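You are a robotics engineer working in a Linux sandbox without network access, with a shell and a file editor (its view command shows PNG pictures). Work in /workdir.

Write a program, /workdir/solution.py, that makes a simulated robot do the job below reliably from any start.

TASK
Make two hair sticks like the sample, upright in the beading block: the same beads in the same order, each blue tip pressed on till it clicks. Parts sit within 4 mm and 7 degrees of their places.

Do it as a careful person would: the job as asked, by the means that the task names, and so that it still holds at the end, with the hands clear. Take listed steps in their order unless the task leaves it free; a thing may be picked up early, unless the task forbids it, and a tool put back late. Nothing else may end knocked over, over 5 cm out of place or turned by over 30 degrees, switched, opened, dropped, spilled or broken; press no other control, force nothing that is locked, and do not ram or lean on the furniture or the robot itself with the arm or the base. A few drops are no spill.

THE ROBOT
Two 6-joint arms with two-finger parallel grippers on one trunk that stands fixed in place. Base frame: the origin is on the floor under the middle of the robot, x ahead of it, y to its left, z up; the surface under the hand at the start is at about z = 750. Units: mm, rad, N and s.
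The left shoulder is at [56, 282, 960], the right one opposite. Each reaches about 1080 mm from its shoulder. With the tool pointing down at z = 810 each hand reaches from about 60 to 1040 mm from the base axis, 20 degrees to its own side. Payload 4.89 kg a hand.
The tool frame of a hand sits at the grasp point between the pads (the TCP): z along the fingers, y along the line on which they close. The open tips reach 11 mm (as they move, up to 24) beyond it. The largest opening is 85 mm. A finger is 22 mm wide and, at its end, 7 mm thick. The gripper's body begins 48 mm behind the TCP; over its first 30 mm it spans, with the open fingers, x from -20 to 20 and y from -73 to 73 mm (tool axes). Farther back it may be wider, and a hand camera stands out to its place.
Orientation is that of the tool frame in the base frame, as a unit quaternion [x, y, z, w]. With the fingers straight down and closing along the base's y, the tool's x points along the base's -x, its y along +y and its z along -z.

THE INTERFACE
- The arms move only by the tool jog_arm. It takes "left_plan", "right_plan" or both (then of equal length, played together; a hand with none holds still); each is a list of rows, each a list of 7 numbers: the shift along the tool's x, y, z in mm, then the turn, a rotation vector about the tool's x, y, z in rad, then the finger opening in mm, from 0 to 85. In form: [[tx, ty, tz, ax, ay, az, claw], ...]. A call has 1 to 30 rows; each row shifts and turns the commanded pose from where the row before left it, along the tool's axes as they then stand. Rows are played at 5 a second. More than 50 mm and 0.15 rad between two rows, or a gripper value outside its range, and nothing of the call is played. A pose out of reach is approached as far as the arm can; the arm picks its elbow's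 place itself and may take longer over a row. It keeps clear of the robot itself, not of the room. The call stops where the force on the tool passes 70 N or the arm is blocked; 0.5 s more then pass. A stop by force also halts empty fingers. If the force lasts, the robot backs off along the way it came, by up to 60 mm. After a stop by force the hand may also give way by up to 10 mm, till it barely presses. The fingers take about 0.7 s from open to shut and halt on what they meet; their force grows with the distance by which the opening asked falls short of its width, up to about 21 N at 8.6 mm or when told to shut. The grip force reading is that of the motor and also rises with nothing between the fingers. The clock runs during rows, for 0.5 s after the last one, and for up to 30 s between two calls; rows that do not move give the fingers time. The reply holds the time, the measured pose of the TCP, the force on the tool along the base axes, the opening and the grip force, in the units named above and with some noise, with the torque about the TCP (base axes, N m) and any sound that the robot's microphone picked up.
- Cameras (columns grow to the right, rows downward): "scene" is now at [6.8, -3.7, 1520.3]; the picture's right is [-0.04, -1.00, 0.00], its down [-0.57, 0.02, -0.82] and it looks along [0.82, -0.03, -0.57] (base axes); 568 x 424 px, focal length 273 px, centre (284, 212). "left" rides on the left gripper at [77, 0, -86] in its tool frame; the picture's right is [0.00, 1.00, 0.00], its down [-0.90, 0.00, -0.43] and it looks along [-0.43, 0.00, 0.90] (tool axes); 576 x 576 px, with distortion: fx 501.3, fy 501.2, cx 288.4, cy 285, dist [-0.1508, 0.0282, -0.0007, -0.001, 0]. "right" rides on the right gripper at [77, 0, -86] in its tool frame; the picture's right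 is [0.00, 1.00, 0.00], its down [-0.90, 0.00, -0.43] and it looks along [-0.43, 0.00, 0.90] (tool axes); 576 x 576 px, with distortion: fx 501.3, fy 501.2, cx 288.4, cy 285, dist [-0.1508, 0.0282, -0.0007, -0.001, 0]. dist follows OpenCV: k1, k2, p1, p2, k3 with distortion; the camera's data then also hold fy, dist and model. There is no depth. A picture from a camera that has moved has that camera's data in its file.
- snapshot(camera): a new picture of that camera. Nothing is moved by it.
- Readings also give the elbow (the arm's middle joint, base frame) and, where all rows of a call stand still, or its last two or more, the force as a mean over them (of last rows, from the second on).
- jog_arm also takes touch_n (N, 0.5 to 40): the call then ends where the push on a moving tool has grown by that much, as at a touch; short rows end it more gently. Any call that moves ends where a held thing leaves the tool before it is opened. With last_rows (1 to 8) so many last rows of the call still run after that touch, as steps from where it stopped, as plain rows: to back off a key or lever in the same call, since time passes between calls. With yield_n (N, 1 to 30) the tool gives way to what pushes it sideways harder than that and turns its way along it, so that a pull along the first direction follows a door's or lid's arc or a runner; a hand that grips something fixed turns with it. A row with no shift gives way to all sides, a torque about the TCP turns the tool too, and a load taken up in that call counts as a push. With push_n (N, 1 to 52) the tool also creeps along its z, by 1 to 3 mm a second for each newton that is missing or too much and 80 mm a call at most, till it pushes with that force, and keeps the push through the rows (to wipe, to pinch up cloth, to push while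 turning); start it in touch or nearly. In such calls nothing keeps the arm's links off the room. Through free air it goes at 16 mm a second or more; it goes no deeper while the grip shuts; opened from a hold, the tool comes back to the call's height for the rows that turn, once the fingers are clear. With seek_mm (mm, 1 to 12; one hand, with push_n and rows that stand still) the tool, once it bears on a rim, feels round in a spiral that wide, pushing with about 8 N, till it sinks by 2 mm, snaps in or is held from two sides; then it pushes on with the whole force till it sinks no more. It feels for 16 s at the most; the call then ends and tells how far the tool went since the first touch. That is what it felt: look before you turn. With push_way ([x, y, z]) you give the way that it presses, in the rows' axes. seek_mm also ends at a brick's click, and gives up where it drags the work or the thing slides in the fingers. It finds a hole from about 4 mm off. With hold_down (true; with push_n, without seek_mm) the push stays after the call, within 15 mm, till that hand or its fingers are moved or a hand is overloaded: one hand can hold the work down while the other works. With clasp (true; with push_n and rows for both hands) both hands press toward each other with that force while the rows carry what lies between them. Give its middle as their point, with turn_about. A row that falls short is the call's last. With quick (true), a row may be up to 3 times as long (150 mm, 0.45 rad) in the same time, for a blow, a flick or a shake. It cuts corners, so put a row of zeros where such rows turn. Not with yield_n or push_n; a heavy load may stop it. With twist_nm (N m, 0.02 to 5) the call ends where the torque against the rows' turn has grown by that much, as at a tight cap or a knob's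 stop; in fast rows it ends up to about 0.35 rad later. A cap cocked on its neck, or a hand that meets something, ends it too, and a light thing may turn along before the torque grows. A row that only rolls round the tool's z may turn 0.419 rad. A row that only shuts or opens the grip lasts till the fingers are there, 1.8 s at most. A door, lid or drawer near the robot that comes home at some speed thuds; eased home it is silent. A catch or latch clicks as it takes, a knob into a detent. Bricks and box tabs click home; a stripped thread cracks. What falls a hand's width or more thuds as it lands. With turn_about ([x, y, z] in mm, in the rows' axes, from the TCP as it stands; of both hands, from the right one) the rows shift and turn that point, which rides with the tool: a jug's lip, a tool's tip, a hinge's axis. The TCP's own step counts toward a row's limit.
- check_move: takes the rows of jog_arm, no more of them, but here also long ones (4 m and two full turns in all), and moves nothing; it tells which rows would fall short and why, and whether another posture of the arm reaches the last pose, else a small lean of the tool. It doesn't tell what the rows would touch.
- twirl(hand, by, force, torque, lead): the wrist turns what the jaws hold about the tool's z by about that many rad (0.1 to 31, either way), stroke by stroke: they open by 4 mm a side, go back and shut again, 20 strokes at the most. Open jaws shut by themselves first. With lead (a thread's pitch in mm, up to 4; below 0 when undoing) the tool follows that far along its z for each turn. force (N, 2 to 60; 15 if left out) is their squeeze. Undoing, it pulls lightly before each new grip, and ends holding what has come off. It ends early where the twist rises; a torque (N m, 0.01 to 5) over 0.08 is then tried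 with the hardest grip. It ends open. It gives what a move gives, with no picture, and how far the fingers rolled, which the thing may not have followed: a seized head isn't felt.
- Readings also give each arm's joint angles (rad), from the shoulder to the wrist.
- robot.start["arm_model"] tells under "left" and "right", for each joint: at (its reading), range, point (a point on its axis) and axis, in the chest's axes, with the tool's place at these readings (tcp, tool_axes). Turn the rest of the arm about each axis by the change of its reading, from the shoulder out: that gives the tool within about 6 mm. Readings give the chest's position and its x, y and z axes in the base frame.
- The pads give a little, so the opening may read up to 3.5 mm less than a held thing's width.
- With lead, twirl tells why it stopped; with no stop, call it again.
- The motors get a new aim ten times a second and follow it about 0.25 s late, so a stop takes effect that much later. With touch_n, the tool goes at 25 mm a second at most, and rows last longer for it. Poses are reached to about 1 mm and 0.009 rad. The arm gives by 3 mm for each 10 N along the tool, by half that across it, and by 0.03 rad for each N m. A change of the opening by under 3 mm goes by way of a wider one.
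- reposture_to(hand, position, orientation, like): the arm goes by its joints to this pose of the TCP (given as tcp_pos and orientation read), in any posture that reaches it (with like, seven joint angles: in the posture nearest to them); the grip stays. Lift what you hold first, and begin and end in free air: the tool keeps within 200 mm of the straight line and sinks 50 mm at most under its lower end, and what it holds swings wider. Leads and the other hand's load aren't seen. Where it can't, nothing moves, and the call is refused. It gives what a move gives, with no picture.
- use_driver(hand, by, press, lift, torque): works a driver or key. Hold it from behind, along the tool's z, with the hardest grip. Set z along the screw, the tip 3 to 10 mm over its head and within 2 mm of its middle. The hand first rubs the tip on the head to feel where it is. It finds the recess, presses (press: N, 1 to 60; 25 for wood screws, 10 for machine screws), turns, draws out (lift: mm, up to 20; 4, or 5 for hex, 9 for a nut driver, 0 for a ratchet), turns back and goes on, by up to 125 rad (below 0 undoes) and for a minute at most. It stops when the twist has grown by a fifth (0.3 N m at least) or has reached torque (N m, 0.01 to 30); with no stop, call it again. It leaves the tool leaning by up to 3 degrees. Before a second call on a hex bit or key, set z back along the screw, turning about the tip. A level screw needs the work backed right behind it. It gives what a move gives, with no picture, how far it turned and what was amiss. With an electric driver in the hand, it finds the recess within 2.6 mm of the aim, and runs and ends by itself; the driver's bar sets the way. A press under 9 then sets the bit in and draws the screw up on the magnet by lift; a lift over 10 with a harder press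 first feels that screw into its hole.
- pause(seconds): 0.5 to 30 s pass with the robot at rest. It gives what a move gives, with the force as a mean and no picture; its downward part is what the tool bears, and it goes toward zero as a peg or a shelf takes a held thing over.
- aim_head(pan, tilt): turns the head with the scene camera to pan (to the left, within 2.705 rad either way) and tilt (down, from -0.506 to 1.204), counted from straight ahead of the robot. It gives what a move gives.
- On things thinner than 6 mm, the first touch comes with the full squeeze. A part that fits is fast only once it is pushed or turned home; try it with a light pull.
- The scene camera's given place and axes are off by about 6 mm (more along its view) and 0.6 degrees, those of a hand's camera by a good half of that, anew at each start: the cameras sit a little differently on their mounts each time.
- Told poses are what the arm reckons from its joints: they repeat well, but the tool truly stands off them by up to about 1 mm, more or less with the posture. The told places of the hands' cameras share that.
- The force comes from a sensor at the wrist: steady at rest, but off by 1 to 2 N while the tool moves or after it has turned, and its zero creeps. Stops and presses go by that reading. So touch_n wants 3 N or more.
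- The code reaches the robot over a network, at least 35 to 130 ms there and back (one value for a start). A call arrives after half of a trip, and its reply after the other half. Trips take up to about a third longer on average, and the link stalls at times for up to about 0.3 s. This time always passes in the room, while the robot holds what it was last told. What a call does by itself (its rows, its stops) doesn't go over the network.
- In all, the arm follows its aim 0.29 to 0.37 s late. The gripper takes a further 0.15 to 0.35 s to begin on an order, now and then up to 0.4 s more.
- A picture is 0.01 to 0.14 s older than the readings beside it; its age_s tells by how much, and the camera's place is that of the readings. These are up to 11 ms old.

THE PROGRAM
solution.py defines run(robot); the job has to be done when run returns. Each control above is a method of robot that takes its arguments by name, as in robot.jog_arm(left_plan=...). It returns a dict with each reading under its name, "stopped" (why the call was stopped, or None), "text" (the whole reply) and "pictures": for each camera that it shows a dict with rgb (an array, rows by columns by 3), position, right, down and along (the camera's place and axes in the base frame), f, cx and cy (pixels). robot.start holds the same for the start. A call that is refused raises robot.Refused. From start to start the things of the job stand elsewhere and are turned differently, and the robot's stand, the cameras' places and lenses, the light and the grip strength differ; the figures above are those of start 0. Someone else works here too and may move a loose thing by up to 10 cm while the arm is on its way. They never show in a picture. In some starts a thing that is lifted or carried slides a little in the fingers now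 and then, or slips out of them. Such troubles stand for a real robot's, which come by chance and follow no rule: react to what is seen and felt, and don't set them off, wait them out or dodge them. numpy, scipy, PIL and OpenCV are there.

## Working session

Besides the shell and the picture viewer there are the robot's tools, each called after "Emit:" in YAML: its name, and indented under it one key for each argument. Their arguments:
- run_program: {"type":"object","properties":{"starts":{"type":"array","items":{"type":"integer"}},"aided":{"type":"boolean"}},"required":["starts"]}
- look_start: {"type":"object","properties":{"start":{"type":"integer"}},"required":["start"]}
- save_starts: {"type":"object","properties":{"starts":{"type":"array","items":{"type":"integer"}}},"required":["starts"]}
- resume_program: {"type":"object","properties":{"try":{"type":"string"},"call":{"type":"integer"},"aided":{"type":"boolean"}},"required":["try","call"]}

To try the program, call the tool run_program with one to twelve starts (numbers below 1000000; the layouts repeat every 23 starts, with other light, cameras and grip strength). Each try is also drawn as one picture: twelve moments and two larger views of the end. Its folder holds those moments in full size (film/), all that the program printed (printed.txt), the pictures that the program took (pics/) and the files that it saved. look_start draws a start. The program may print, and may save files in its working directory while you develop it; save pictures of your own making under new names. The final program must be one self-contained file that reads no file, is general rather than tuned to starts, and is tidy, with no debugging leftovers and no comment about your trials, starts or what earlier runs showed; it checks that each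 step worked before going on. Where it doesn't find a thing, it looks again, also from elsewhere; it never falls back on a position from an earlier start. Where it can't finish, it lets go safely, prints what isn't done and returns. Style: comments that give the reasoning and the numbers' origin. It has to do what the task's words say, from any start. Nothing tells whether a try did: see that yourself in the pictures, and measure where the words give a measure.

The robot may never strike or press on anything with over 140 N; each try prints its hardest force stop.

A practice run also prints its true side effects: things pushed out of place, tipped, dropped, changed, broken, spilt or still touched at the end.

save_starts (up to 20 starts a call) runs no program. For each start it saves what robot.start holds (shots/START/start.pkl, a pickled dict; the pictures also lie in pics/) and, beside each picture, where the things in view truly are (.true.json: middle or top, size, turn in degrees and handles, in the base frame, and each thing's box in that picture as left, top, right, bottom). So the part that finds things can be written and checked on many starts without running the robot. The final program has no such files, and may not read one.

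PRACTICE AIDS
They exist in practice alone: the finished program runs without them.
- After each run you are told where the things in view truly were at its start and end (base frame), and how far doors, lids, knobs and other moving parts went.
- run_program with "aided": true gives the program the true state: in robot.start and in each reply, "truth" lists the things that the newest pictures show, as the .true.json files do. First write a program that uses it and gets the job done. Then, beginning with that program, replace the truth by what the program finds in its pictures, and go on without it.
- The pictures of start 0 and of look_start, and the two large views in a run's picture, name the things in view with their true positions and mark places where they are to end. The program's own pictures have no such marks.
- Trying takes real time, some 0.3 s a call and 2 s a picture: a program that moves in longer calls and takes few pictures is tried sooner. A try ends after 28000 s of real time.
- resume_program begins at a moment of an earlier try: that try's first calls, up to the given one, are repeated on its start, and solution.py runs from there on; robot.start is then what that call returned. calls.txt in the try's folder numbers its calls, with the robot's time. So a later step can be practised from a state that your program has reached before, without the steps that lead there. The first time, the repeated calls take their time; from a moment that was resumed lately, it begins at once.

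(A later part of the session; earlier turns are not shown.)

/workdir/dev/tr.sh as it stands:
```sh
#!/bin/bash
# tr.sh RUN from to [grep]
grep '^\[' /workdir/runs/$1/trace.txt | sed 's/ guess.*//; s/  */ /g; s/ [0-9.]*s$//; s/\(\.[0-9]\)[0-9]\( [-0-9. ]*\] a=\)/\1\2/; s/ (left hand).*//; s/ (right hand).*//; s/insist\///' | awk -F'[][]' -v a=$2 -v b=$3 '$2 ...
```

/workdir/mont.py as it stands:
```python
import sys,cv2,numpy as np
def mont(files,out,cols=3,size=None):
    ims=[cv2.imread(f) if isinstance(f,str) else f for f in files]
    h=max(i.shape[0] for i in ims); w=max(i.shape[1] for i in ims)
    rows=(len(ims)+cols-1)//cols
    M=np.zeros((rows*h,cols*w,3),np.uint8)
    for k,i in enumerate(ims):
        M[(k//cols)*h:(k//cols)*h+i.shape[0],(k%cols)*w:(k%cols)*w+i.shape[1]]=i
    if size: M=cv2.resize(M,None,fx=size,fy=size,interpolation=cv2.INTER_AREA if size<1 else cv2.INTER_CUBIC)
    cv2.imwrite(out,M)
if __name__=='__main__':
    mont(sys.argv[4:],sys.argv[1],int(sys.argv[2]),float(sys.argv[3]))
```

```bash
cd /workdir; cat src/j_job.py
```

```text
# ---------------------------------------------------------------------------
# Handling the parts
# ---------------------------------------------------------------------------
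TOUCH = 4.0  # N; the force reading is off by up to 2 N while the tool moves
FAINT = 0.8  # clarity: a thing that is there gets 1 to 3, an empty place 0.3 or less
SNAP, HARDEST_PRESS = 10.0, 28.0  # N: what a tip needs to go on, and what it gets at the most


def check_hold(arm):
    if arm.shut:
        raise Setback(f"the {arm.held.kind.name} has slipped out of the fingers")


def is_held_well(seen, expected):
    """Whether a bead or tip has neither rolled in the fingers nor come to hang off the pads' edge."""
    return seen.axis @ expected.axis > np.cos(20 * DEG) and abs(seen.centre[0]) < PAD_HALF_WIDTH + 3.5


def let_go(arm):
    arm.held = None
    arm.set_claw(arm.gap + SLACK)


def take_hold(bench, part, station, terrain):
    """Close the fingers on a part that is meant for a station. Returns the grasp."""
    kind = part.kind
    grasp = plan_grasp(bench.arms, terrain, part, station, bench.terrain(without=station))
    if grasp is None:
        part.credit = 0.21  # so that its twin, if there is one, is tried next
        raise Setback(f"there is no room to grip the {kind.name} at {part.centre.round()}")
    arm = grasp.arm
    bench.park(arm.other)
    arm.travel(bench.terrain(), grasp.above, grasp.axes, grasp.opening)
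    # A last look: it may have been moved meanwhile, and from here the camera's errors matter least.
    view = arm.look()
    seen = part if terrain.hides(part.surface, view.place, 14, 0).mean() > 0.15 else refind(part, view)
    shift = seen.centre - part.centre
    if (seen.credit < 0.15 and seen.clarity < FAINT) or norm(shift) > 3.5 + bench.setbacks / 2:
        raise Setback(f"the {kind.name} is no longer where it was")
    part.tried += (grasp.axes[:, 1],)
    grasp.position = target = grasp.position + shift
    up = unit(grasp.above - target)
    if arm.line(target + 5 * up, step=4, touch_n=TOUCH) or arm.line(target, step=1.2, touch_n=TOUCH):
        if (arm.position - target) @ up > 2:
            arm.line(grasp.above)
            raise Setback(f"the fingers met something above the {kind.name}")
        arm.line(arm.position + up)  # they grazed the ground, and need room to close
    centre = in_tool(seen, arm.position, arm.axes).centre * (1, 0, 1)  # the fingers will centre it
    arm.set_claw(0)
    gap = arm.gap
    if not -3.5 < gap - grasp.width < 2:  # the pads give by up to 3.5 mm
        arm.set_claw(grasp.opening)
        arm.line(grasp.above)
        raise Setback(f"the fingers closed to {gap:.1f} mm, which is not the {kind.name}")
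    arm.held = replace(grasp.held, centre=centre)
    return grasp


def pick(bench, part, station):
    """Take a part off the table and lift it a little. True if it can go in place as it is held."""
    grasp = take_hold(bench, part, station, bench.terrain(without=part))
    arm = grasp.arm
    bench.loose.remove(part)
    arm.line(grasp.above, step=10)
    check_hold(arm)
    seen = fit_held(arm.held, [arm.look()])
    if seen.clarity > FAINT and part.kind is not STICK and not is_held_well(seen, arm.held):
        arm.held = seen
        return False
    return grasp.final


def set_down(bench):
    """Put the held part on a free spot of the board."""
    arm, terrain = bench.holder, bench.terrain()
    seen = fit_held(arm.held, [arm.look()])
    if seen.clarity > FAINT:
        arm.held = seen
    position, axes = plan_set_down(arm, terrain, bench.free_spots(arm, terrain))
    arm.travel(terrain, position + Grasp.LIFT * UP, axes)
    if not arm.line(position + 4 * UP, step=4, touch_n=TOUCH):
        arm.line(position - 2 * UP, step=0.8, touch_n=TOUCH)
    check_hold(arm)
    held = arm.held
    bench.loose.append(Part(held.kind, arm.position + arm.axes @ held.centre, arm.axes @ held.axis, 9, 1))
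    let_go(arm)
    arm.line(position + Grasp.LIFT * UP)


def sight_mouth(station, views):
    """Where pictures show a station's hole, or the end of its pin."""
    if not station.built:
        holes, clarities = zip(*[fit_hole(view, station.hole) for view in views])
        if min(clarities) < 0.5 or norm(holes[0] - holes[-1]) > 3:
            raise Setback("the hole is not to be seen")
        return np.mean(holes, 0)
    pin, _ = fit_pin(views, station.hole, station.beads)
    if pin.clarity < FAINT:
        raise Setback("the pin is not to be seen")
    return pin.at(PIN_END.length / 2)


def line_up(bench, station):
    """Bring the held part upright to just above a station. Returns the mouth and how deep the hand can go."""
    arm, terrain, round_about = bench.holder, bench.terrain(), bench.terrain(without=station)
    name = arm.held.kind.name
    plan = plan_delivery(arm, round_about, station, arm.held)
    if plan is None:
        raise Setback(f"the {name} cannot be brought to its place as it is held")
    # Part and mouth are seen in the same pictures, with the tool turned as it will
    # stay, so the errors of the camera and of the arm cancel.
    views = []
    for lookout in sorted(plan.lookouts, key=lambda lookout: norm(lookout - arm.position)):
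        arm.travel(terrain, lookout, plan.axes)
        views.append(arm.look())
    mouth = sight_mouth(station, views)
    hover = 3 if station.built else 9  # any lower, a stick's point would be lost against the dark hole
    for tolerance in (0.8, 0.8, 1.1, 1.4):  # mm; the countersinks catch twice as much
        check_hold(arm)
        seen = fit_held(arm.held, views[-1:])
        if seen.clarity < FAINT:
            raise Setback(f"the {name} is not clearly seen in the fingers")
        arm.held = seen
        axes = arm.aim[1]
        upright = (axes @ seen.axis)[2] > np.cos(tolerance * (1.6 if seen.kind is STICK else 5) * DEG)
        axes = axes if upright else righted(axes, seen)
        position = over(mouth, axes, seen)
        if upright and norm((position - arm.aim[0])[:2]) < tolerance:
            return mouth, plan.depth
        ends = position + np.outer([12, 3 - plan.depth], UP)
        if not arm.can_stand(round_about, ends, np.array([axes] * 2), hand_points(arm.gap + SLACK), 3).all():
            raise Setback(f"the {name} has slid too far in the fingers")
        arm.line(ends[0], axes, step=12)
        arm.line(position + hover * UP, step=4, touch_n=TOUCH)
        views.append(arm.look())
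    raise Setback(f"the {name} keeps sliding in the fingers")


def lower(arm, mouth, depth, step, touch=TOUCH):
    """Lower the held part until it is `depth` past a mouth or meets something. Returns how far it got."""
    level = over(mouth, arm.axes, arm.held)
    arm.line(level - depth * UP, step=step, touch_n=touch)
    return level[2] - arm.position[2]


def slide_in(arm, mouth, depth):
    """Lower the held stick into a hole, or the held bead down a pin. True if it went in."""
    reached = lower(arm, mouth, 11, 1.0)
    if reached > 9:
        reached = lower(arm, mouth, depth, 3.0)
    return reached > (25 if arm.held.kind is STICK else 8)  # from there its own weight takes it home


def press_home(arm, setbacks):
    """Press the held tip down until it has snapped on and bears on the beads. True if it has."""
    hardest = min(SNAP + 4 + 2 * setbacks, HARDEST_PRESS)  # gently at first: pressed hard, a caught tip skids off
    free, snapped = arm.force, False
    start = touched = arm.position[2]
    # The arm and the wrist give by some 6 mm for each 10 N, so the aim must go well past the seat.
    for _ in range(18):
        arm.line(arm.aim[0] - 1.5 * UP, step=0.8)
        push = arm.force - free
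        touched = arm.position[2] if push[2] < 3 else touched
        snapped |= any(sound in arm.reply["text"] for sound in ("snap", "click"))
        skidded = norm(push[:2]) > 4.5 or start - arm.position[2] > 15  # twice the way to the seat
        if push[2] > (SNAP if snapped else hardest) or skidded or arm.shut:
            break
    sunk = touched - arm.position[2]  # 7 to 8 mm to the seat, about 1 if it has caught on the pin's end
    arm.line(arm.position)  # takes the load off
    return snapped or (sunk > 6 and not skidded)


def press_again(bench, station, tip):
    """Take hold of a tip that sits on its pin without having snapped on, and press it home."""
    terrain = bench.terrain(without=station)
    terrain.add(station.hole, tip.bottom, 13)
    grasp = take_hold(bench, tip, station, terrain)
    press_home(grasp.arm, bench.setbacks + 1)
    let_go(grasp.arm)
    grasp.arm.line(grasp.above, step=10)


def put_in_place(bench, station):
    """Put the held part on a station and let go of it."""
    arm = bench.holder
    kind = arm.held.kind
    mouth, depth = line_up(bench, station)
    clear = over(mouth + 14 * UP, arm.axes, arm.held)
    if kind is TIP:
        lower(arm, mouth, -1, 1.0)
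        went_well = press_home(arm, bench.setbacks)
    else:
        went_well = slide_in(arm, mouth, min(depth, station.depth - 2))
    if went_well or arm.shut:
        station.in_doubt = True
        let_go(arm)
    arm.line(clear, step=10)
    if arm.held:
        raise Setback(f"the {kind.name} did not go in place")


def has_arrived(bench, station, kind):
    """Whether pictures show a part of a kind in place, on top of what a station had before."""
    top = at_height(station.hole, PIN_Z)
    views = bench.side_views(top)
    if kind is TIP:
        return fit_upright_tip(views, top).genuine
    pin, last = fit_pin(views, station.hole, station.beads + [kind] * (kind in BEADS))
    if kind is STICK:
        return pin.clarity > FAINT
    # The bare pin gives a missing bead a clarity of up to 1.3, and the bead beneath can pass for its dots.
    # So its colour must show too, unless that is white, which the grey board shares.
    return last.clarity > 1.6 and (kind.colour is WHITE or judged(last, views).credit > 0.1)


def compare_with_sample(bench, station):
    """Check a stick that has just got its tip. A tip that is not home is pressed again."""
    top = at_height(station.hole, bench.sample[2])
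    tip, beads = read_stick(bench.side_views(top), top)
    if tip.centre[2] > top[2] + 3:  # a loose tip rests 5 mm above its seat; the pictures are good to 2
        press_again(bench, station, tip)
        raise Setback("the blue tip stood higher than the sample's")
    if beads != station.beads:
        raise Setback("the beads are seen as: " + ", ".join(kind.name for kind in beads))


# ---------------------------------------------------------------------------
# The job
# ---------------------------------------------------------------------------
def insist(bench, tries, step, *arguments):
    """Carry out a step, with some more tries after setbacks."""
    for attempt in range(1, tries + 1):
        try:
            outcome = step(*arguments)
            bench.setbacks = 0
            return outcome
        except Setback as setback:
            bench.setbacks += 1
            if attempt == tries or isinstance(setback, Missing):
                raise
            print(f"Trying again: {setback}.")


def note_loss(bench):
    """If a part has slipped out of the fingers, open them and look where it fell."""
    arm = bench.holder
    if arm and arm.shut:
        kind, place = arm.held.kind, arm.position
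        for station in bench.stations:  # it may have dropped right in place
            station.in_doubt |= norm((station.hole - place)[:2]) < 30
        let_go(arm)
        bench.look_round(place, kind)


def add(bench, station, kind):
    """Get a part of a kind and put it on a station, going on from whatever an earlier try has left."""
    note_loss(bench)
    if bench.holder and bench.setbacks % 2 == 0:  # this hold keeps failing
        set_down(bench)
    if not (station.in_doubt and has_arrived(bench, station, kind)):
        station.in_doubt = False
        for _ in range(4):
            if not bench.holder and not pick(bench, bench.locate(kind), station):
                set_down(bench)
        if not bench.holder:
            raise Setback(f"the {kind.name} does not come to lie well")
        put_in_place(bench, station)
        if not has_arrived(bench, station, kind):
            raise Setback(f"the {kind.name} is not seen in its place")
    if kind is TIP:
        compare_with_sample(bench, station)
    station.built.append(kind)
    station.in_doubt = False


def bring_forward(bench):
    """Move those parts into the open that standing sticks would shut in."""
    station = Station(bench.stations[0].hole, [STICK])
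    settled = [part for part in bench.loose if part.kind is STICK]
    note_loss(bench)
    for _ in range(20):
        if bench.holder:
            set_down(bench)
            settled.append(bench.loose[-1])
        guess = next((part for part in bench.loose if part not in settled and part.genuine
                      and norm(part.centre - bench.on_jig(50, 0)) < 140), None)
        if guess is None:
            return
        settled.append(guess)
        grasp = plan_grasp(bench.arms, bench.terrain(without=guess, finished=True), guess, station, bench.terrain())
        if not (grasp and grasp.cost < 2) and (part := bench.examine(guess)):
            pick(bench, part, station)


def empty_hands(bench):
    note_loss(bench)
    if bench.holder:
        set_down(bench)


def make_sticks(bench):
    """Do the job as far as it can be done. Returns what is not done, and why."""
    insist(bench, 3, bench.set_up)
    insist(bench, 3, bench.survey)
    insist(bench, 3, bench.find_sample)
    order = insist(bench, 4, bench.read_sample)
    print("The sample, from the collar up:", ", ".join(kind.name for kind in order))
    try:
        insist(bench, 6, bring_forward, bench)
    except Setback as setback:
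        print(f"Going on: {setback}.")
    steps = [(station, STICK) for station in bench.stations]
    steps += itertools.product(bench.stations, order + [TIP])
    undone = {}
    for station, kind in steps:
        if station.name not in undone:  # one stick's trouble does not hold up the other
            try:
                insist(bench, 3, empty_hands, bench)
                insist(bench, 10, add, bench, station, kind)
            except Setback as setback:
                undone[station.name] = setback
    return undone


def run(robot):
    bench = Bench(robot)
    try:
        undone = make_sticks(bench)
    except Setback as setback:
        undone = {"both hair sticks": setback}
    endings = {"emptying the hands": (empty_hands, bench)}
    endings.update({f"parking the {arm.name} arm": (bench.park, arm) for arm in bench.arms})
    for what, ending in endings.items():
        try:
            insist(bench, 3, *ending)
        except Setback as setback:
            undone[what] = setback
    for what, why in undone.items():
        print(f"Not done: {what}: {why}.")
    if not undone:
        print("Both hair sticks stand finished in the block.")
```

```bash
cd /workdir; cat src/i_bench.py
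```

```text
# ---------------------------------------------------------------------------
# What is where on the table
# ---------------------------------------------------------------------------
# The jig as boxes round the block's centre: ranges away from the robot and along the block, and the top.
JIG = ([((-160, 90), (-230, 230), BOARD_Z), ((-30, 30), (-70, 70), BLOCK_Z),
        ((-39, 39), (-21, 21), BOARD_Z + 10), ((-21, 21), (-79, 79), BOARD_Z + 10)]  # cleats
       + [((x - 13, x + 13), (y - 4.5, y + 4.5), BOARD_Z + 17) for x in (-130, -83) for y in (-1, 49)])  # rests
SAFE_Z = 965.0  # nothing stands taller than a finished stick on its stand
UNSEEN_Z = 870.0  # what no picture covers is taken to be as tall as a cup
# Where the cameras look, relative to the block, and from how far.
OVERVIEW = [(-330, 400, 600), (-40, 300, 450), (-350, 0, 600), (-110, 0, 420), (50, 30, 370),
            (-40, -280, 450), (-330, -400, 600)]


class Bench:
    """The robot's knowledge of the table, and the looking that keeps it fresh."""

    def __init__(self, robot):
        self.arms = left, right = Arm(robot, "left"), Arm(robot, "right")
        left.other, right.other = right, left
        self.stations = []
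        self.loose = []  # parts seen lying about; some may prove to be look-alikes
        self.let_downs = []  # supposed parts that a close look did not bear out
        self.clutter = np.zeros((0, 3))  # points on all other things
        self.unseen = np.ones(Terrain.SHAPE, bool)
        self.sample = None  # the centre of the sample's tip
        self.jig = Terrain(TABLE_Z)
        self.setbacks = 0  # since the last step that went well

    @property
    def holder(self):
        return next((arm for arm in self.arms if arm.held), None)

    def on_jig(self, away, along, z=TABLE_Z):
        """Base-frame points from coordinates round the block's centre."""
        right, left = (station.hole for station in self.stations)
        lengthwise = across(left - right, UP)
        return (at_height((left + right) / 2, z) + np.multiply.outer(along, lengthwise)
                + np.multiply.outer(away, np.cross(lengthwise, UP)))

    def terrain(self, without=None, finished=False):
        """All obstacles but one part or station; with `finished`, as if both sticks stood complete."""
        if self.sample is None:
            return Terrain(SAFE_Z)
        terrain = Terrain(np.maximum(self.jig.heights, self.unseen * UNSEEN_Z))
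        terrain.scatter(self.clutter, 1)
        # Glass and cloth show up only in patches, so tall things get a wide berth.
        strange = (self.clutter[:, 2] > BLOCK_Z) & (norm((self.clutter - self.sample)[:, :2]) > 45)
        terrain.scatter(self.clutter[strange], 15)
        terrain.add(self.sample, self.sample[2] + 12, 14)
        for part in self.loose:
            if part is not without and part.credit > 0.2 and not (finished and part.kind is STICK):
                terrain.add(part.surface, part.top, 1)
        for station in self.stations:
            full = finished or station.in_doubt or TIP in station.built
            if station is not without and (station.built or full):
                terrain.add(station.hole, PIN_Z + 16 * full, 8)
                terrain.add(station.hole, PIN_Z - (8 if full else station.depth), 13 + 5 * finished)
        return terrain

    def park(self, arm):
        if not arm.parked:
            arm.travel(self.terrain(), *arm.parking)

    def photograph(self, target, distance, spread, wanted=-UP, failures=0):
        """Three pictures of a target, by the arm that is better placed; from farther off where need be."""
        terrain = self.terrain()
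        failures += self.setbacks
        if failures:  # look from elsewhere, and from another side each time
            wanted = unit(wanted + 0.3 * heading(2.4 * failures))
        options = []
        for farther in (1, 1.3, 1.7):
            for arm in self.arms:
                cost, positions, axes = arm.viewpoint(terrain, target, distance * farther, spread * farther, wanted)
                cost += 0.3 * arm.parked + 2 * (farther - 1) - arm.side * target[1] / 600
                options.append((cost, arm, positions, axes))
            cost, arm, positions, axes = min(options, key=lambda option: option[0])
            if cost < 1:
                break
        if positions is None:
            raise Setback(f"no camera can get a view of {target.round()}")
        self.park(arm.other)
        views = []
        for position in positions:
            arm.travel(terrain, position, axes, OPEN)
            views.append(arm.look())
        return views

    # The first look round.

    def find_block(self):
        """The block's holes, roughly, from high above the table."""
        for x, y in itertools.product((620, 720, 480), (60, -200, 300)):
            arm = self.arms[y < 0]
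            self.park(arm.other)
            arm.travel(self.terrain(), np.array([x, y, 1060.0]), tool_axes(np.array([0.0, 1, 0]), 0), OPEN)
            holes = see_holes(arm.look())
            if holes is not None:
                return holes
        raise Setback("the beading block is not to be seen")

    def calibrate(self, arm, middle):
        """Calibrate an arm's camera by rolling it about its line of sight to the block. Returns the holes."""
        terrain = self.terrain()
        outward = across(middle - arm.shoulder, UP)
        swerve, slant, roll = np.radians(grid((-30, 0, 30), range(14, 45, 10), range(0, 360, 15)))
        sight = np.sin(slant)[:, None] * (turn(np.outer(swerve, UP)) @ outward) - np.outer(np.cos(slant), UP)
        right = across(heading(roll), sight)
        choices = np.stack([right, np.cross(sight, right), sight], -1) @ CAMERA_AXES
        poses = []
        for distance, count in ((330, 4), (460, 2)):  # two distances tell a turned camera from a shifted one
            positions, axes = arm.outlooks(terrain, middle, distance + 15 * self.setbacks, choices)
            rolls = arm.posture(positions[:, 0], axes).roll
            for wanted in np.linspace(-2.4, 2.4, count) * count / 4 if len(axes) else []:
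                best = np.argmin(abs(rolls - wanted) + 3 * (axes @ CAMERA_AXES[2])[:, 2])
                poses.append((rolls[best], positions[best, 0], axes[best]))
        self.park(arm.other)
        seen = []
        for _, position, axes in sorted(poses, key=lambda pose: pose[0]):
            arm.travel(terrain, position, axes, OPEN)
            view = arm.look()
            holes = see_holes(view)
            if holes is not None:
                seen.append((view, holes))
        if len(seen) < 3:
            raise Setback(f"the {arm.name} camera does not see the block's holes well")
        mount, holes, misfit = solve_mount(seen)
        if misfit > 0.5:
            raise Setback(f"the {arm.name} camera's pictures of the block do not agree")
        wood = np.median([view.colours(np.linspace(*holes, 12)[2:-2], 2) for view, _ in seen], (0, 1))
        arm.mount, arm.balance = mount, arm.balance * LIGHT_WOOD * wood[1] / wood
        return holes

    def set_up(self):
        middle = self.find_block().mean(0)
        holes = np.mean([self.calibrate(arm, middle) for arm in self.arms], 0)
        self.stations = [Station(at_height(hole, BLOCK_Z), name=f"the {side} hair stick")
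                         for hole, side in zip(holes, ("right", "left"))]
        for away, along, top in JIG:
            self.jig.add(self.on_jig(*grid(away, along)), top)

    def mark_seen(self, views):
        x, y = np.indices(Terrain.SHAPE)[:, ::10, ::10] + Terrain.CORNER[:, None, None] + 5
        table = np.stack([x, y, np.full_like(x, TABLE_Z)], -1)
        self.unseen &= ~np.all([view.shows(table) for view in views], 0).repeat(10, 0).repeat(10, 1)

    def cover(self, target, distance):
        views = self.photograph(target, distance, 35)
        self.take_stock(views, BEADS + [TIP, STICK])
        self.clutter = np.concatenate([self.clutter, relief(views, self.jig, SAFE_Z)])
        self.mark_seen(views)

    def survey(self):
        """Photograph the table round the block: the loose parts, and all that is in the way."""
        for away, along, distance in OVERVIEW[::-1]:
            self.cover(self.on_jig(away, along), distance)
        # The fingers hide two corners of each picture; fill in what they hid on and round the board.
        work_area = self.on_jig(*grid(np.arange(-250, 151, 25), np.arange(-350, 351, 25)))
        for _ in range(4):
            gaps = work_area[self.unseen[self.jig.cells(work_area)]]
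            if len(gaps):
                self.cover(gaps[np.argmax((norm(gaps[:, None] - gaps) < 120).sum(1))], 370)
        self.clutter = self.off_parts(self.clutter, 9)

    def find_sample(self):
        """The sample has the only tip that stands high up. It is sought over the board's quarters, then beyond."""
        for along, away in itertools.product((130, -130, 330, -330), (40, -160)):
            views = self.photograph(self.on_jig(away, along, STACK_Z), 330, 35)
            tips = [fit_upright_tip([view for view in views if view.shows(spot)] or views, spot)
                    for spot in sightings(TIP, views, STACK_Z + 10, SAFE_Z)]
            if any(tip.genuine for tip in tips):
                self.sample = max(tips, key=lambda tip: tip.promise).centre
                return
        raise Setback("the sample is not to be seen")

    def side_views(self, top):
        """Pictures of an upright stick's upper half."""
        return self.photograph(top - 30 * UP, 210, 25, unit(across(top, UP) - 0.6 * UP))

    def read_sample(self):
        """The sample's beads from the collar up."""
        tip, beads = read_stick(self.side_views(self.sample), self.sample)
        if abs(tip.bottom - sum(kind.length for kind in beads) - STACK_Z) > 4:
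            raise Setback("the sample's beads are not all to be made out")
        self.sample = tip.centre
        return beads

    # Keeping track of the loose parts.

    def take_stock(self, views, kinds):
        """Note what may be loose parts in pictures from afar."""
        for kind in kinds:
            for part in loose_parts(kind, views, self.jig, False):
                if kind is not STICK:  # from afar its height is vague: slide it along the line of sight to the ground
                    sight = part.centre - np.mean([view.place for view in views], 0)
                    part.centre = part.centre - sight / sight[2] * np.clip(self.room_under(part), -12, 12)
                self.note(part)

    def note(self, part):
        """Keep the best sighting of each thing, but none of what has three times proved to be no part."""
        same = [other for other in self.loose if other.overlaps(part)]
        if part.credit > 0.15 and all(other.promise < part.promise for other in same) and self.doubts(part) < 3:
            self.loose = [other for other in self.loose if other not in same] + [part]

    def doubts(self, part):
        return sum(other.overlaps(part) for other in self.let_downs)

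    def room_under(self, part):
        return self.jig.headroom(at_height(part.centre, part.bottom), 1)

    def can_rest(self, part):
        """Whether a supposed part neither floats nor is sunk in the table or the jig."""
        room = self.jig.headroom(part.surface, 1)
        return part.bottom > TABLE_Z - 4 and room.min() < 14 and np.median(room) > -1

    def look_round(self, place, kind, distance=370, wanted=-UP):
        self.take_stock(self.photograph(at_height(place, TABLE_Z), distance, 35, wanted), [kind])

    def off_parts(self, points, margin):
        """Of the points found by matching, those that are not on parts; their own shapes stand in for these."""
        parts, halos = Terrain(TABLE_Z), Terrain(TABLE_Z)
        for part in self.loose:
            if part.credit > 0.2:
                parts.add(part.surface, part.top + 9, margin)
                halos.add(part.surface, part.top + 1, margin + 3 + 2 * self.setbacks)
        points = points[parts.headroom(points, 0) > 0]
        numbers = clusters(points)  # a bright edge gets a halo of specks; a real thing reaches farther out
        return points[np.isin(numbers, numbers[halos.headroom(points, 0) > 0])]

    def examine(self, guess):
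        """Look closely where a part should be. Returns it as it now lies, or None."""
        kind = guess.kind
        try:
            views = self.photograph(guess.at(kind.grip / 2), 240 if kind is STICK else 185, 42,
                                    failures=self.doubts(guess))
        finally:  # even if it cannot be looked at, the next try goes to another guess
            self.loose.remove(guess)
        parts = [part for part in loose_parts(kind, views, self.jig, True) if part.genuine and self.can_rest(part)]
        part = max((part for part in parts if part.overlaps(guess)), key=lambda part: part.clarity, default=None)
        for seen in parts:
            self.note(seen)
        if part is None:
            self.let_downs.append(guess)
            if guess.promise > 0.5:  # it was there, so it has been moved or has rolled off
                self.look_round(guess.centre, kind)
            return None
        if kind is not STICK and (abs(part.axis[2]) if kind in BEADS else part.axis[2]) > np.cos(11 * DEG):
            part.axis = UP  # so nearly upright that it must stand on its face
        room = self.room_under(part)
        if -4 < room < 2:  # it rests on the ground, whose height is known better than its own
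            part.centre = part.centre - room * UP
        part.tried = guess.tried
        self.map_surroundings(part, views)
        return part

    def map_surroundings(self, part, views):
        """Replace what is known of a part's neighbourhood by what close pictures show."""
        def close(points):
            return (norm((points - part.centre)[:, :2]) < 55) & np.all([view.shows(points) for view in views], 0)

        if self.setbacks:  # a false or stale sighting may be what is in the way
            neighbours = [other for other in self.loose if other is not part and close(other.surface).any()]
            self.loose = [other for other in self.loose if other not in neighbours]
            self.take_stock(views, dict.fromkeys(other.kind for other in neighbours))
        self.loose = [other for other in self.loose if not other.overlaps(part)] + [part]
        self.mark_seen(views)
        fresh = relief(views, self.jig, BLOCK_Z + 10)
        stale = close(self.clutter) & (self.clutter[:, 2] < BLOCK_Z)
        self.clutter = self.off_parts(np.concatenate([self.clutter[~stale], fresh[fresh[:, 2] < BLOCK_Z]]), 5)
        if part.kind is not STICK and self.setbacks < 2:  # it is a guess, and may be what leaves no room
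            self.clutter = np.concatenate([self.clutter, hidden_stretches(self.clutter, part)])

    def locate(self, kind):
        """A loose part of a kind, freshly measured. If none is where it was, the table is searched anew."""
        searches = [(self.on_jig(away, along), kind, distance, unit([0, slant, -1]))
                    for slant in (0, 0.35, -0.35)  # from above, then from both sides
                    for away, along, distance in sorted(OVERVIEW, key=lambda view: view[2])]
        while searches:
            guesses = [part for part in self.loose if part.kind is kind]
            if not guesses:
                self.look_round(*searches.pop(0))
                continue
            guess = max(guesses, key=lambda part: part.promise)
            if kind is STICK:  # the one beside the block goes first, while nothing stands in the hand's way
                guess = min(guesses, key=lambda part: (part.promise < guess.promise / 4,
                                                       norm(part.centre - self.on_jig(0, 0))))
            if part := self.examine(guess):
                return part
        raise Missing(f"no loose {kind.name} is to be seen")

    def free_spots(self, arm, terrain):
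        """Roomy places on the board to set a thing down, the nearest to an arm first."""
        spots = self.on_jig(*grid(np.arange(-135, -20, 15), np.arange(-205, 206, 15)), BOARD_Z)
        room = cv2.distanceTransform((terrain.heights < BOARD_Z + 1).astype(np.uint8), cv2.DIST_L2, 5)
        room = room[terrain.cells(spots)]
        order = np.argsort(norm(spots - arm.position) / 12 + norm(spots - arm.shoulder) / 12 - np.minimum(room, 55))
        return spots[order[room[order] > 28]][::3]
```

```bash
cd /workdir; cat src/g_arm.py
```

```text
# ---------------------------------------------------------------------------
# The arms
# ---------------------------------------------------------------------------
# Link lengths, from robot.start["arm_model"].
UPPER_ARM, FOREARM, WRIST_OFFSET, WRIST_LINK, HAND_LENGTH = 425.0, 392.0, 134.0, 100.0, 242.0
STRETCH_LIMIT = UPPER_ARM + FOREARM - 8  # leaves the elbow bent by 16 degrees
ROLL_LIMIT = 3.0  # the last joint ends at 3.054
ROW_SHIFT, ROW_TURN = 30.0, 0.13  # a row may shift by 50 and turn by 0.15


@dataclass
class Posture:
    """How an arm stands for a stack of tool poses."""
    reachable: np.ndarray
    stretch: np.ndarray  # distance from the shoulder to the first wrist joint
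    roll: np.ndarray  # angle of the last joint
    balls: np.ndarray  # centres of balls that enclose the arm, from the fingers to the elbow

    # The forearm's housing reaches some 85 mm past the first wrist joint.
    RADII = np.array([55, 80, 30, 60, 65, 65, 90, 65, 65, 65, 80])
    BEYOND_HAND = slice(5, 9)


class Arm:
    """One arm with its hand and camera."""

    def __init__(self, robot, name):
        self.robot, self.name = robot, name
        self.side = 1 if name == "left" else -1
        self.shoulder = np.add(robot.start["chest position"], robot.start["arm_model"][name]["point"][0])
        self.other = None
        self.mount = np.zeros(6)  # see View.set_mount
        self.balance = np.ones(3)  # gains that take out the camera's colour cast
        self.held = None  # the Part in the fingers, in the tool frame
        self.read(robot.start)
        self.aim = self.position, self.axes  # rows count from the commanded pose
        self.claw = min(self.gap, OPEN)

    def read(self, reply):
        self.reply = reply
        self.position = np.array(reply[self.name + "_tcp_pos"], float)
        self.axes = Rotation.from_quat(reply[self.name + "_orientation"]).as_matrix()
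        self.force = np.array(reply[self.name + "_ft_force"], float)
        self.gap = reply[self.name + "_finger_gap"]
        self.roll = reply[self.name + "_joint angles"][-1]

    @property
    def shut(self):
        """Whether the fingers have closed on nothing; even the 5 mm pin keeps them farther apart."""
        return self.gap < 1.4

    def look(self):
        picture = self.robot.snapshot(camera=self.name)["pictures"][self.name]
        return View(picture, self)

    # Kinematics and clearance, for stacks of poses.

    def wrist(self, positions, pointing):
        """The wrist's centre, the normal of the arm's plane and the wrist link's direction."""
        centre = positions - HAND_LENGTH * pointing
        out = centre - self.shoulder
        aside = np.arcsin(np.minimum(WRIST_OFFSET / norm(out[..., :2]), 1))
        normal = heading(np.arctan2(out[..., 1], out[..., 0]) + self.side * aside + np.pi / 2)
        return centre, normal, np.cross(across(pointing, normal), normal)

    def posture(self, positions, axes):
        x, z = axes[..., 0], axes[..., 2]
        centre, normal, link = self.wrist(positions, z)
        inner = centre - WRIST_LINK * link
        outer = inner + self.side * WRIST_OFFSET * normal
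        stretch = norm(outer - self.shoulder)
        line = unit(outer - self.shoulder)
        along = (stretch ** 2 + UPPER_ARM ** 2 - FOREARM ** 2) / (2 * stretch)
        rise = np.sqrt(np.maximum(UPPER_ARM ** 2 - along ** 2, 0))
        elbow = self.shoulder + along[..., None] * line + rise[..., None] * across(UP, line)
        roll = np.arctan2(self.side * dot(np.cross(link, x), z), -dot(link, x))
        # The wrist is singular where the tool points along the plane's normal.
        reachable = ((stretch < STRETCH_LIMIT) & (stretch > 220) & (abs(roll) < ROLL_LIMIT)
                     & (abs(dot(z, normal)) < np.cos(20 * DEG)))
        balls = [positions - 15 * z, positions - 70 * z, positions + 82 * x - 97 * z, positions - 160 * z,
                 centre, inner] + [outer + t * (elbow - outer) for t in (0, 0.25, 0.5, 0.75, 1)]
        return Posture(reachable, stretch, roll, np.stack(balls, -2))

    def rolled(self, positions, pointing, roll):
        """The tool axes that go with a direction of the fingers and an angle of the last joint."""
        link = self.wrist(positions, pointing)[2]
        roll = np.asarray(roll)[..., None]
        x = self.side * np.sin(roll) * np.cross(pointing, link) - np.cos(roll) * link
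        return np.stack([x, np.cross(pointing, x), pointing], -1)

    def can_stand(self, terrain, positions, axes, hand, margin, alone=True):
        """Which poses the arm reaches with `margin` mm to spare; if `alone`, once the other has parked."""
        posture = self.posture(positions, axes)
        others = self.other.posture(*(self.other.parking if alone else self.other.aim)).balls
        apart = norm(posture.balls[:, :, None] - others) - Posture.RADII[:, None] - Posture.RADII
        good = posture.reachable & (apart.min((1, 2)) > margin)
        dip, round_about = grid(np.array([25, 50, 70, 88]) * DEG, np.arange(0, 360, 24) * DEG)
        underside = heading(round_about) * np.cos(dip)[:, None] - UP * np.sin(dip)[:, None]
        links = Posture.BEYOND_HAND
        for some in np.array_split(np.flatnonzero(good), good.sum() // 300 + 1):  # bounds the memory
            arm = posture.balls[some, links, None] + Posture.RADII[links, None, None] * underside
            room = np.minimum(terrain.headroom(placed(hand, positions[some], axes[some]), margin).min(1),
                              terrain.headroom(arm, 12).min((1, 2)))
            good[some] = room > margin / 2
        return good

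    # Moving.

    def play(self, poses, **options):
        """Move through poses, one to a row. Returns why the arm stopped early, or None."""
        for first in range(0, len(poses), 30):
            rows = []
            position, axes = self.aim
            for to_position, to_axes in poses[first:first + 30]:
                row = [*(axes.T @ (to_position - position)), *rotvec(axes.T @ to_axes), self.claw]
                rows.append([float(value) for value in row])
                position, axes = to_position, to_axes
            try:
                self.read(self.robot.jog_arm(**{self.name + "_plan": rows}, **options))
            except self.robot.Refused as refusal:
                raise Setback(f"a move was refused: {refusal}") from refusal
            if self.reply["stopped"]:
                self.aim = self.position, self.axes
                return self.reply["stopped"]
            self.aim = position, axes
        return None

    def line(self, position, axes=None, step=20.0, **options):
        """Move straight to a pose, `step` mm to a row. Returns as play does."""
        start, start_axes = self.aim
        swing = np.zeros(3) if axes is None else rotvec(start_axes.T @ axes)
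        rows = int(max(norm(position - start) / step, norm(swing) / ROW_TURN)) + 1
        return self.play([(start + (position - start) * t, start_axes @ turn(swing * t))
                          for t in np.arange(1, rows + 1) / rows], **options)

    def settle(self, rows=1):
        """Stand still, so that the lagging arm arrives and a picture fits its readings."""
        self.play([self.aim] * rows)

    def set_claw(self, opening):
        self.claw = float(opening)
        self.settle(2)

    def sweep(self, corners, spacing):
        """Poses along straight legs between corners (position, finger direction, roll).

        The last joint's angle is interpolated rather than the orientation, so
        the wrist takes the way round that stays within its range. Each leg
        ends with a still row, or the lagging arm would cut the corner.
        """
        legs = []
        for (p0, z0, roll0), (p1, z1, roll1) in zip(corners, corners[1:]):
            # Moving sideways swings the arm, and the tool with it: 1 rad in 350 mm at the most.
            swing = abs(roll1 - roll0) + 1.3 * np.arccos(np.clip(z0 @ z1, -1, 1)) + norm(p1 - p0) / 350
            rows = int(max(norm(p1 - p0) / spacing, swing / ROW_TURN * ROW_SHIFT / spacing)) + 1
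            t = np.minimum(np.arange(1, rows + 2) / rows, 1)[:, None]
            positions = p0 + (p1 - p0) * t
            legs.append((positions, self.rolled(positions, unit(z0 + (z1 - z0) * t),
                                                roll0 + (roll1 - roll0) * t[:, 0])))
        return np.concatenate([p for p, _ in legs]), np.concatenate([a for _, a in legs])

    def ways(self, ends):
        """Ways between two corners: straight, or over the top at some level."""
        ways = [ends]
        levels = np.arange(min(p[2] for p, _, _ in ends), 1100, 45)
        for level, back, back_at_end, rise in itertools.product(levels, (0, 70, 160), (0, 70, 160), (0, 1)):
            # Drawing back toward the shoulder gains reach, and room to turn the hand in.
            sides = []
            for (p, z, roll), pull in zip(ends, (back, back_at_end)):
                high = at_height(p, max(level, p[2]))
                sides.append([(high if rise else p, z, roll),
                              (high + pull * across(self.shoulder - p, UP), z, roll)])
            ways.append([ends[0], *sides[0], *sides[1][::-1], ends[1]])
        return [[b for a, b in zip([None] + way, way) if a is None or norm(b[0] - a[0]) > 0 or b[1] is not a[1]]
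                for way in ways]

    @staticmethod
    def detours(ends):
        """Ways that swerve and tilt the hand at random, for ends that are hemmed in at the edge of the reach."""
        dice = np.random.default_rng(0)
        return [[ends[0], *[(at_height(p + dice.normal(0, 40, 3), max(level, p[2])),
                             unit(z + dice.normal(0, 0.25, 3)), roll) for p, z, roll in ends], ends[1]]
                for level in dice.uniform(BLOCK_Z + 60, 1100, 600)]

    @property
    def bulk(self):
        """Points on the hand and on what it holds."""
        return np.concatenate([hand_points(self.gap)] + ([self.held.surface[::5]] if self.held else []))

    def get_clear(self, terrain):
        """Rise out of a tight spot. At the edge of the reach, draw back along the fingers instead."""
        position, axes = self.aim
        poses = []
        while len(poses) < 12 and not self.can_stand(terrain, position[None], axes[None], self.bulk, 4)[0]:
            steps = position + 12 * np.array([UP, -axes[:, 2], -across(axes[:, 2], UP)])
            reachable = self.posture(steps, np.array([axes] * 3)).reachable
            if not reachable.any():
                break
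            position = steps[np.argmax(reachable)]
            poses.append((position, axes))
        self.play(poses)

    def is_free(self, terrain, corners, hand, margins):
        """Whether a way is free. Its ends may lie close to things; the margins grow away from them."""
        positions, turns = self.sweep(corners, 10)
        if not self.posture(positions, turns).reachable.all():
            return False
        distances, plumb = [], []
        for position, axes in (self.aim, (positions[-1], turns[-1])):
            way, swing = positions - position, abs(turns - axes).max((1, 2))
            distances.append(norm(way) + 100 * swing)
            plumb.append((norm(way[:, :2]) < 0.5) & (way[:, 2] > 0) & (swing < 0.01))
        zones = np.where(np.any(plumb, 0), -1, np.digitize(np.min(distances, 0), (20, 60)))
        return all(self.can_stand(terrain, positions[zones == zone][::stride], turns[zones == zone][::stride],
                                  hand, margin, alone=False).all()
                   for stride in (5, 1) for zone, margin in enumerate(margins))

    def find_way(self, terrain, position, axes):
        """The corners of a short free way to a pose, a roomy one if there is one."""
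        ends = [(p, a[:, 2], float(self.posture(p, a).roll)) for p, a in (self.aim, (position, axes))]
        hand = self.bulk
        for ways, margins in itertools.product((self.ways, self.detours), ((3, 12, 24), (1, 6, 8))):
            for way in sorted(ways(ends), key=lambda way: sum(norm(b[0] - a[0]) for a, b in zip(way, way[1:]))):
                if self.is_free(terrain, way, hand, margins):
                    return way
        raise Setback(f"the {self.name} arm has no free way to {position.round()}")

    def travel(self, terrain, position, axes, claw=None):
        """Go to a pose through free air. To keep the hand slim on the way, the fingers close first or open last."""
        self.get_clear(terrain)
        if claw is not None and claw < self.claw:
            self.set_claw(claw)
        corners = self.find_way(terrain, position, axes)
        stopped = self.play(list(zip(*self.sweep(corners, ROW_SHIFT))))
        if stopped or norm(self.position - position) > 4:
            self.aim = self.position, self.axes
            raise Setback(f"the {self.name} arm did not arrive: {stopped or 'it fell short'}")
        # Each arrival scatters by half a mm. Following a third of it removes only the lasting part.
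        self.aim = position + (self.position - position) / 3, axes @ turn(rotvec(axes.T @ self.axes) / 3)
        if claw is not None and claw > self.claw:
            self.set_claw(claw)

    @property
    def parking(self):
        """A pose in front of the shoulder, high above the table and out of the other arm's way."""
        position = self.shoulder + (400, 0, 130)
        return position, self.rolled(position, unit([0.3, 0, -1]), np.clip(self.roll, -2.8, 2.8))

    @property
    def parked(self):
        return norm(self.position - self.parking[0]) < 5

    def outlooks(self, terrain, target, distance, axes, spread=0.0):
        """Of a stack of tool axes, those with which the camera can face a target, and the tool's positions.

        With a spread each has three positions, that far round the line of sight.
        """
        ring = heading(np.array([30, 150, 270]) * DEG) * spread if spread else np.zeros((1, 3))
        positions = placed(-CAMERA_PLACE - (distance * UP - ring) @ CAMERA_AXES, target, axes)
        for k in range(len(ring)):
            good = self.can_stand(terrain, positions[:, k], axes, hand_points(OPEN, 25), 14)
            positions, axes = positions[good], axes[good]
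        return positions, axes

    def viewpoint(self, terrain, target, distance, spread, wanted=-UP):
        """Where best to take three pictures of a target, looking along `wanted`: (cost, positions, axes)."""
        facing, lean = grid(np.arange(0, 360, 10) * DEG, np.arange(-54, 67, 8) * DEG)
        positions, axes = self.outlooks(terrain, target, distance, tool_axes(heading(facing), lean), spread)
        if not len(axes):
            return np.inf, None, None
        blocked = terrain.hides(target, positions + (axes @ CAMERA_PLACE)[:, None], 28, 12).sum(1)
        cost = (4 * np.arccos(np.clip(axes @ CAMERA_AXES[2] @ wanted, -1, 1)) ** 2 + blocked
                + self.effort(positions[:, 0], axes))
        best = np.argmin(cost)
        return cost[best], positions[best], axes[best]

    def effort(self, positions, axes):
        """A small cost for poses that need a long roll of the wrist, or lie near the joints' limits."""
        posture = self.posture(positions, axes)
        return (0.1 * abs(posture.roll - self.roll) + np.maximum(abs(posture.roll) - 2.6, 0)
                + np.maximum(posture.stretch - 740, 0) / 120)
```

```bash
cd /workdir; W=200 dev/tr.sh 022_start223 212 250; cat dev/show.py; python3 dev/show.py 022_start223 226 234;  python3 dev/show.py 022_start219 98 110
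```

```text
[214] fit_pin (pin c=[825.5 -40.13 930.7 ] a=[0. 0. 1.] cl=2.41 cr=0.00; red bead c=[825.36 -40.07 882.89] a=[0. 0. 1.] cl=2.25 cr=0.00)
[214] has_arrived True
[222] examine white bead c=[764.9 140.12 763. ] a=[0. 0. 1.] cl=2.86 cr=0.53
[222] plan_grasp left p=[758.4 137.54 784.57] z=[ 0.57 0.22 -0.79] y=[ 0.37 -0.93 0. ] open=36.0 final=True held=[-7.7 -0. 21.35] [ 0.62 0. -0.79]
[225] refind white bead c=[765.0 140.06 763. ] a=[0. 0. 1.] cl=3.44 cr=0.54
[228] pick gap=23.9 held=[-8.06 -0. 21.14]
[230] fit_held white bead c=[-6.5 0.14 20.46] a=[ 0.62 0. -0.79] cl=3.21 cr=0.00
[231] STOPPED make_sticks/add/put_in_place/line_up/travel/play stopped in row 8
[231] HEARD make_sticks/add/put_in_place/line_up/travel/play ['heard: thud']
[231] line_up SETBACK the left arm did not arrive: stopped in row 8
[231] PRINT Trying again: the left arm did not arrive: stopped in row 8
[232] HEARD make_sticks/add/note_loss/let_go/set_claw/settle/play ['heard: thud']
[246] examine white bead c=[ 688.8 -194.24 763. ] a=[0. 0. 1.] cl=2.75 cr=0.64
[246] plan_grasp right p=[ 693.8 -199.34 784.57] z=[-0.43 0.44 -0.79] y=[0.72 0.69 0. ] open=36.0 final=True held=[-7.7 0. 21.35] [ 0.62 0. -0.79]
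[249] refind white bead c=[ 689.0 -194.21 763. ] a=[0. 0. 1.] cl=2.74 cr=0.54
# show.py RUN from to : calls with pose, force ; pics: show.py RUN pics n1 n2 ... (call numbers of snapshots)
import sys; sys.path.insert(0,'/workdir/dev'); sys.path.insert(0,'/workdir')
from replay import *
from mont import mont
run=glob.glob(f'/workdir/runs/{sys.argv[1]}')[0]; log=pickle.load(open(run+'/log.pkl','rb'))[0]
snaps={n+1:f for n,f in zip([n for n,e in enumerate(log) if e[0]=='snapshot'],pictures(run))}
if sys.argv[2]=='pics':
    z=float(sys.argv[3]); ims=[]
    for n in map(int,sys.argv[4:]):
        n=max(k for k in snaps if k<=n); im=cv2.resize(cv2.imread(snaps[n]),None,fx=z,fy=z,interpolation=cv2.INTER_AREA); cv2.putText(im,str(n),(3,14),0,.5,(0,255,255)); ims.append(im)
    mont(ims,'/tmp/m.png',min(len(ims),int(2.7/z)))
else:
    for n in range(int(sys.argv[2]),min(int(sys.argv[3]),len(log))+1):
        name,tag,k,d=log[n-1]
        if name=='snapshot': print(n,'snap',k['camera']); continue
        h='left' if 'left_plan' in k else 'right'
        print(n,'%.0f'%d['time'],'/'.join(tag.split('/')[-3:-1]),h[0],len(k.get(h+'_plan',[])),d[h+'_tcp_pos'],'F',d[h+'_ft_force'],'gap',d[h+'_finger_gap'],d['stopped'] or '',[l for l in d['text'].splitlines() if not re.match(r'(left|right|time|chest|head)',l)] or '')
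226 491 take_hold/line l 8 [758.1, 137.6, 789.8] F [-0.6, -0.1, 0.0] gap 36.0  
227 493 take_hold/line l 5 [758.9, 137.3, 784.6] F [-0.2, -0.1, 0.8] gap 36.0  
228 494 set_claw/settle l 2 [758.2, 137.8, 784.4] F [0.7, 0.1, 0.8] gap 23.9  
229 496 pick/line l 4 [758.1, 137.8, 820.1] F [0.9, 0.1, -0.2] gap 23.9  
230 snap left
231 499 line_up/travel l 12 [725.2, 40.1, 945.1] F [0.6, 0.1, 0.4] gap 0.0 stopped in row 8 (left hand): the held thing left the tool; the commanded pose is now the measured one ['heard: thud', 'stopped in row 8 (left hand): the held thing left the tool; the commanded pose is now the measured one']
232 501 set_claw/settle l 2 [725.7, 41.0, 944.2] F [0.5, -0.1, 0.5] gap 12.1  ['heard: thud']
233 504 photograph/travel l 7 [715.2, 8.4, 1012.5] F [0.0, 0.6, 0.5] gap 12.1  
234 506 set_claw/settle l 2 [715.6, 8.3, 1012.8] F [-0.2, 0.3, 0.3] gap 85.1  
98 234 set_claw/settle l 2 [902.9, 126.8, 785.6] F [0.2, -0.1, 0.1] gap 14.7  
99 236 pick/line l 4 [902.6, 126.5, 821.8] F [-0.1, 0.1, -1.1] gap 14.7  
100 snap left
101 snap left
102 240 set_down/travel l 17 [761.0, 226.1, 866.5] F [0.1, -0.4, -0.7] gap 0.0 stopped in row 11 (left hand): the held thing left the tool; the commanded pose is now the measured one ['stopped in row 11 (left hand): the held thing left the tool; the commanded pose is now the measured one']
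103 242 set_claw/settle l 2 [761.0, 225.6, 866.4] F [-0.5, -0.1, -0.5] gap 12.0  ['heard: thud']
104 245 photograph/travel l 8 [756.2, 192.1, 1013.1] F [-0.2, 0.6, -0.9] gap 12.0  
105 247 set_claw/settle l 2 [756.6, 192.5, 1013.8] F [-0.2, 0.3, -0.3] gap 85.3  
106 snap left
107 249 photograph/travel l 4 [736.9, 249.8, 1013.3] F [-0.2, 0.1, -0.8] gap 85.3  
108 snap left
109 250 photograph/travel l 4 [794.8, 238.2, 1006.7] F [-0.4, 0.4, -0.9] gap 85.3  
110 snap left
```

View /workdir/runs/022_start219/film.png

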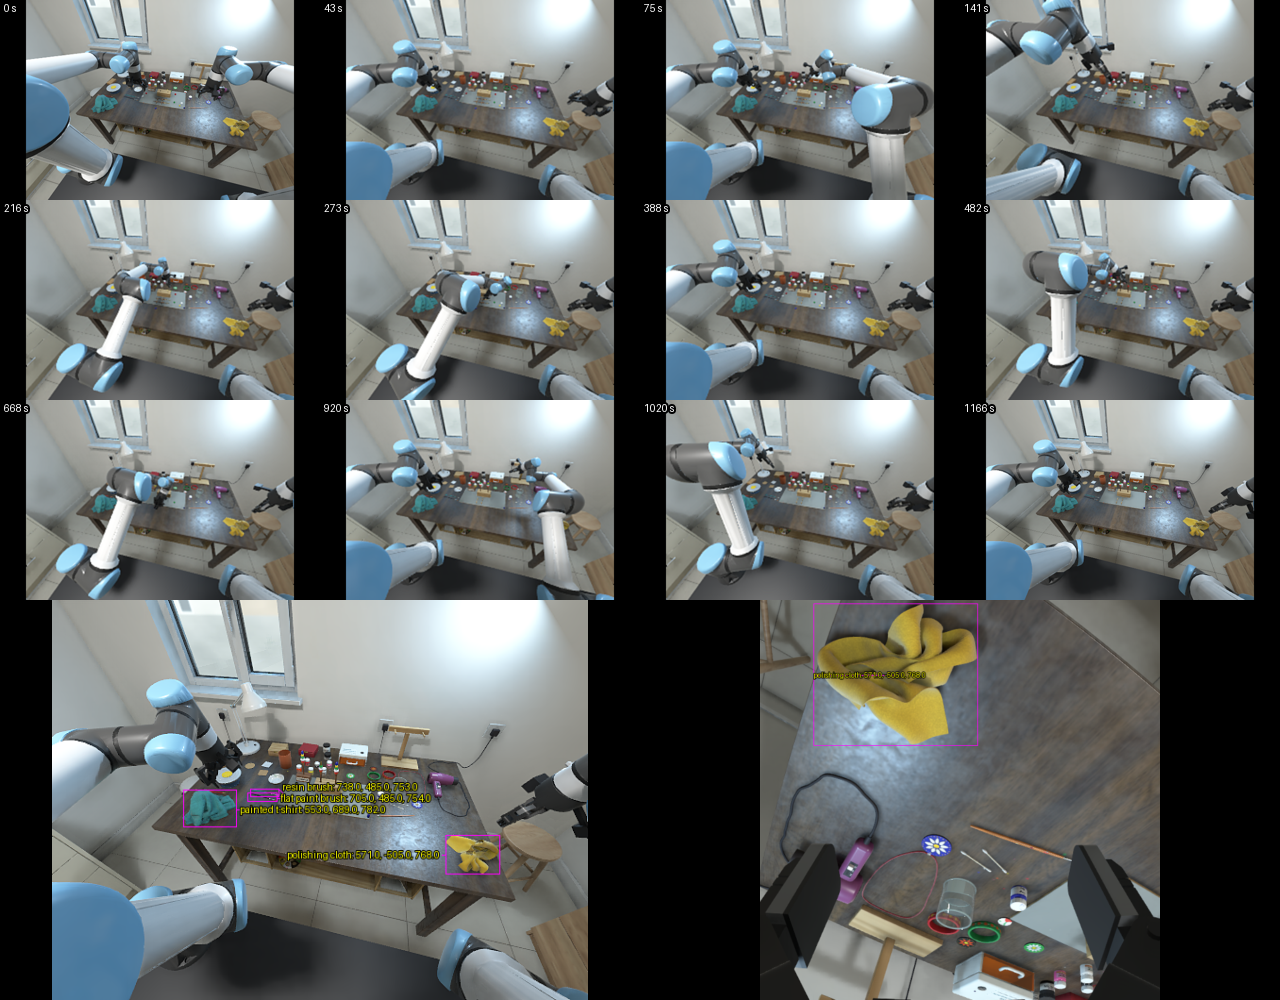

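```bash
cd /workdir; python3 dev/show.py 022_start219 pics 0.9 106 108 110; W=200 dev/tr.sh 022_start219 440 607 | head -50
```

```text
[442] fit_held green bead c=[-6.8 -0.29 20.7 ] a=[ 0.63 0.02 -0.78] cl=3.37 cr=0.00
[442] line_up ([824.82 189.07 933.22]; 38.00)
[443] lower 11.14 F=[0.2 0.1 0.4] stopped=None
[444] lower 33.64 F=[ 0.4 -0.2 -0.1] stopped=None
[444] slide_in True
[453] fit_pin (pin c=[827.5 188.9 930.66] a=[ 0.02 -0. 1. ] cl=2.56 cr=0.00; green bead c=[827.72 188.3 907.23] a=[ 0.02 -0. 1. ] cl=2.74 cr=0.00)
[453] has_arrived True
[461] examine None
[560] examine None
[607] PRINT Not done: the left hair stick: no loose yellow bead is to be seen.
[607] PRINT calls 607 cpu 219 13:13 13:51
```

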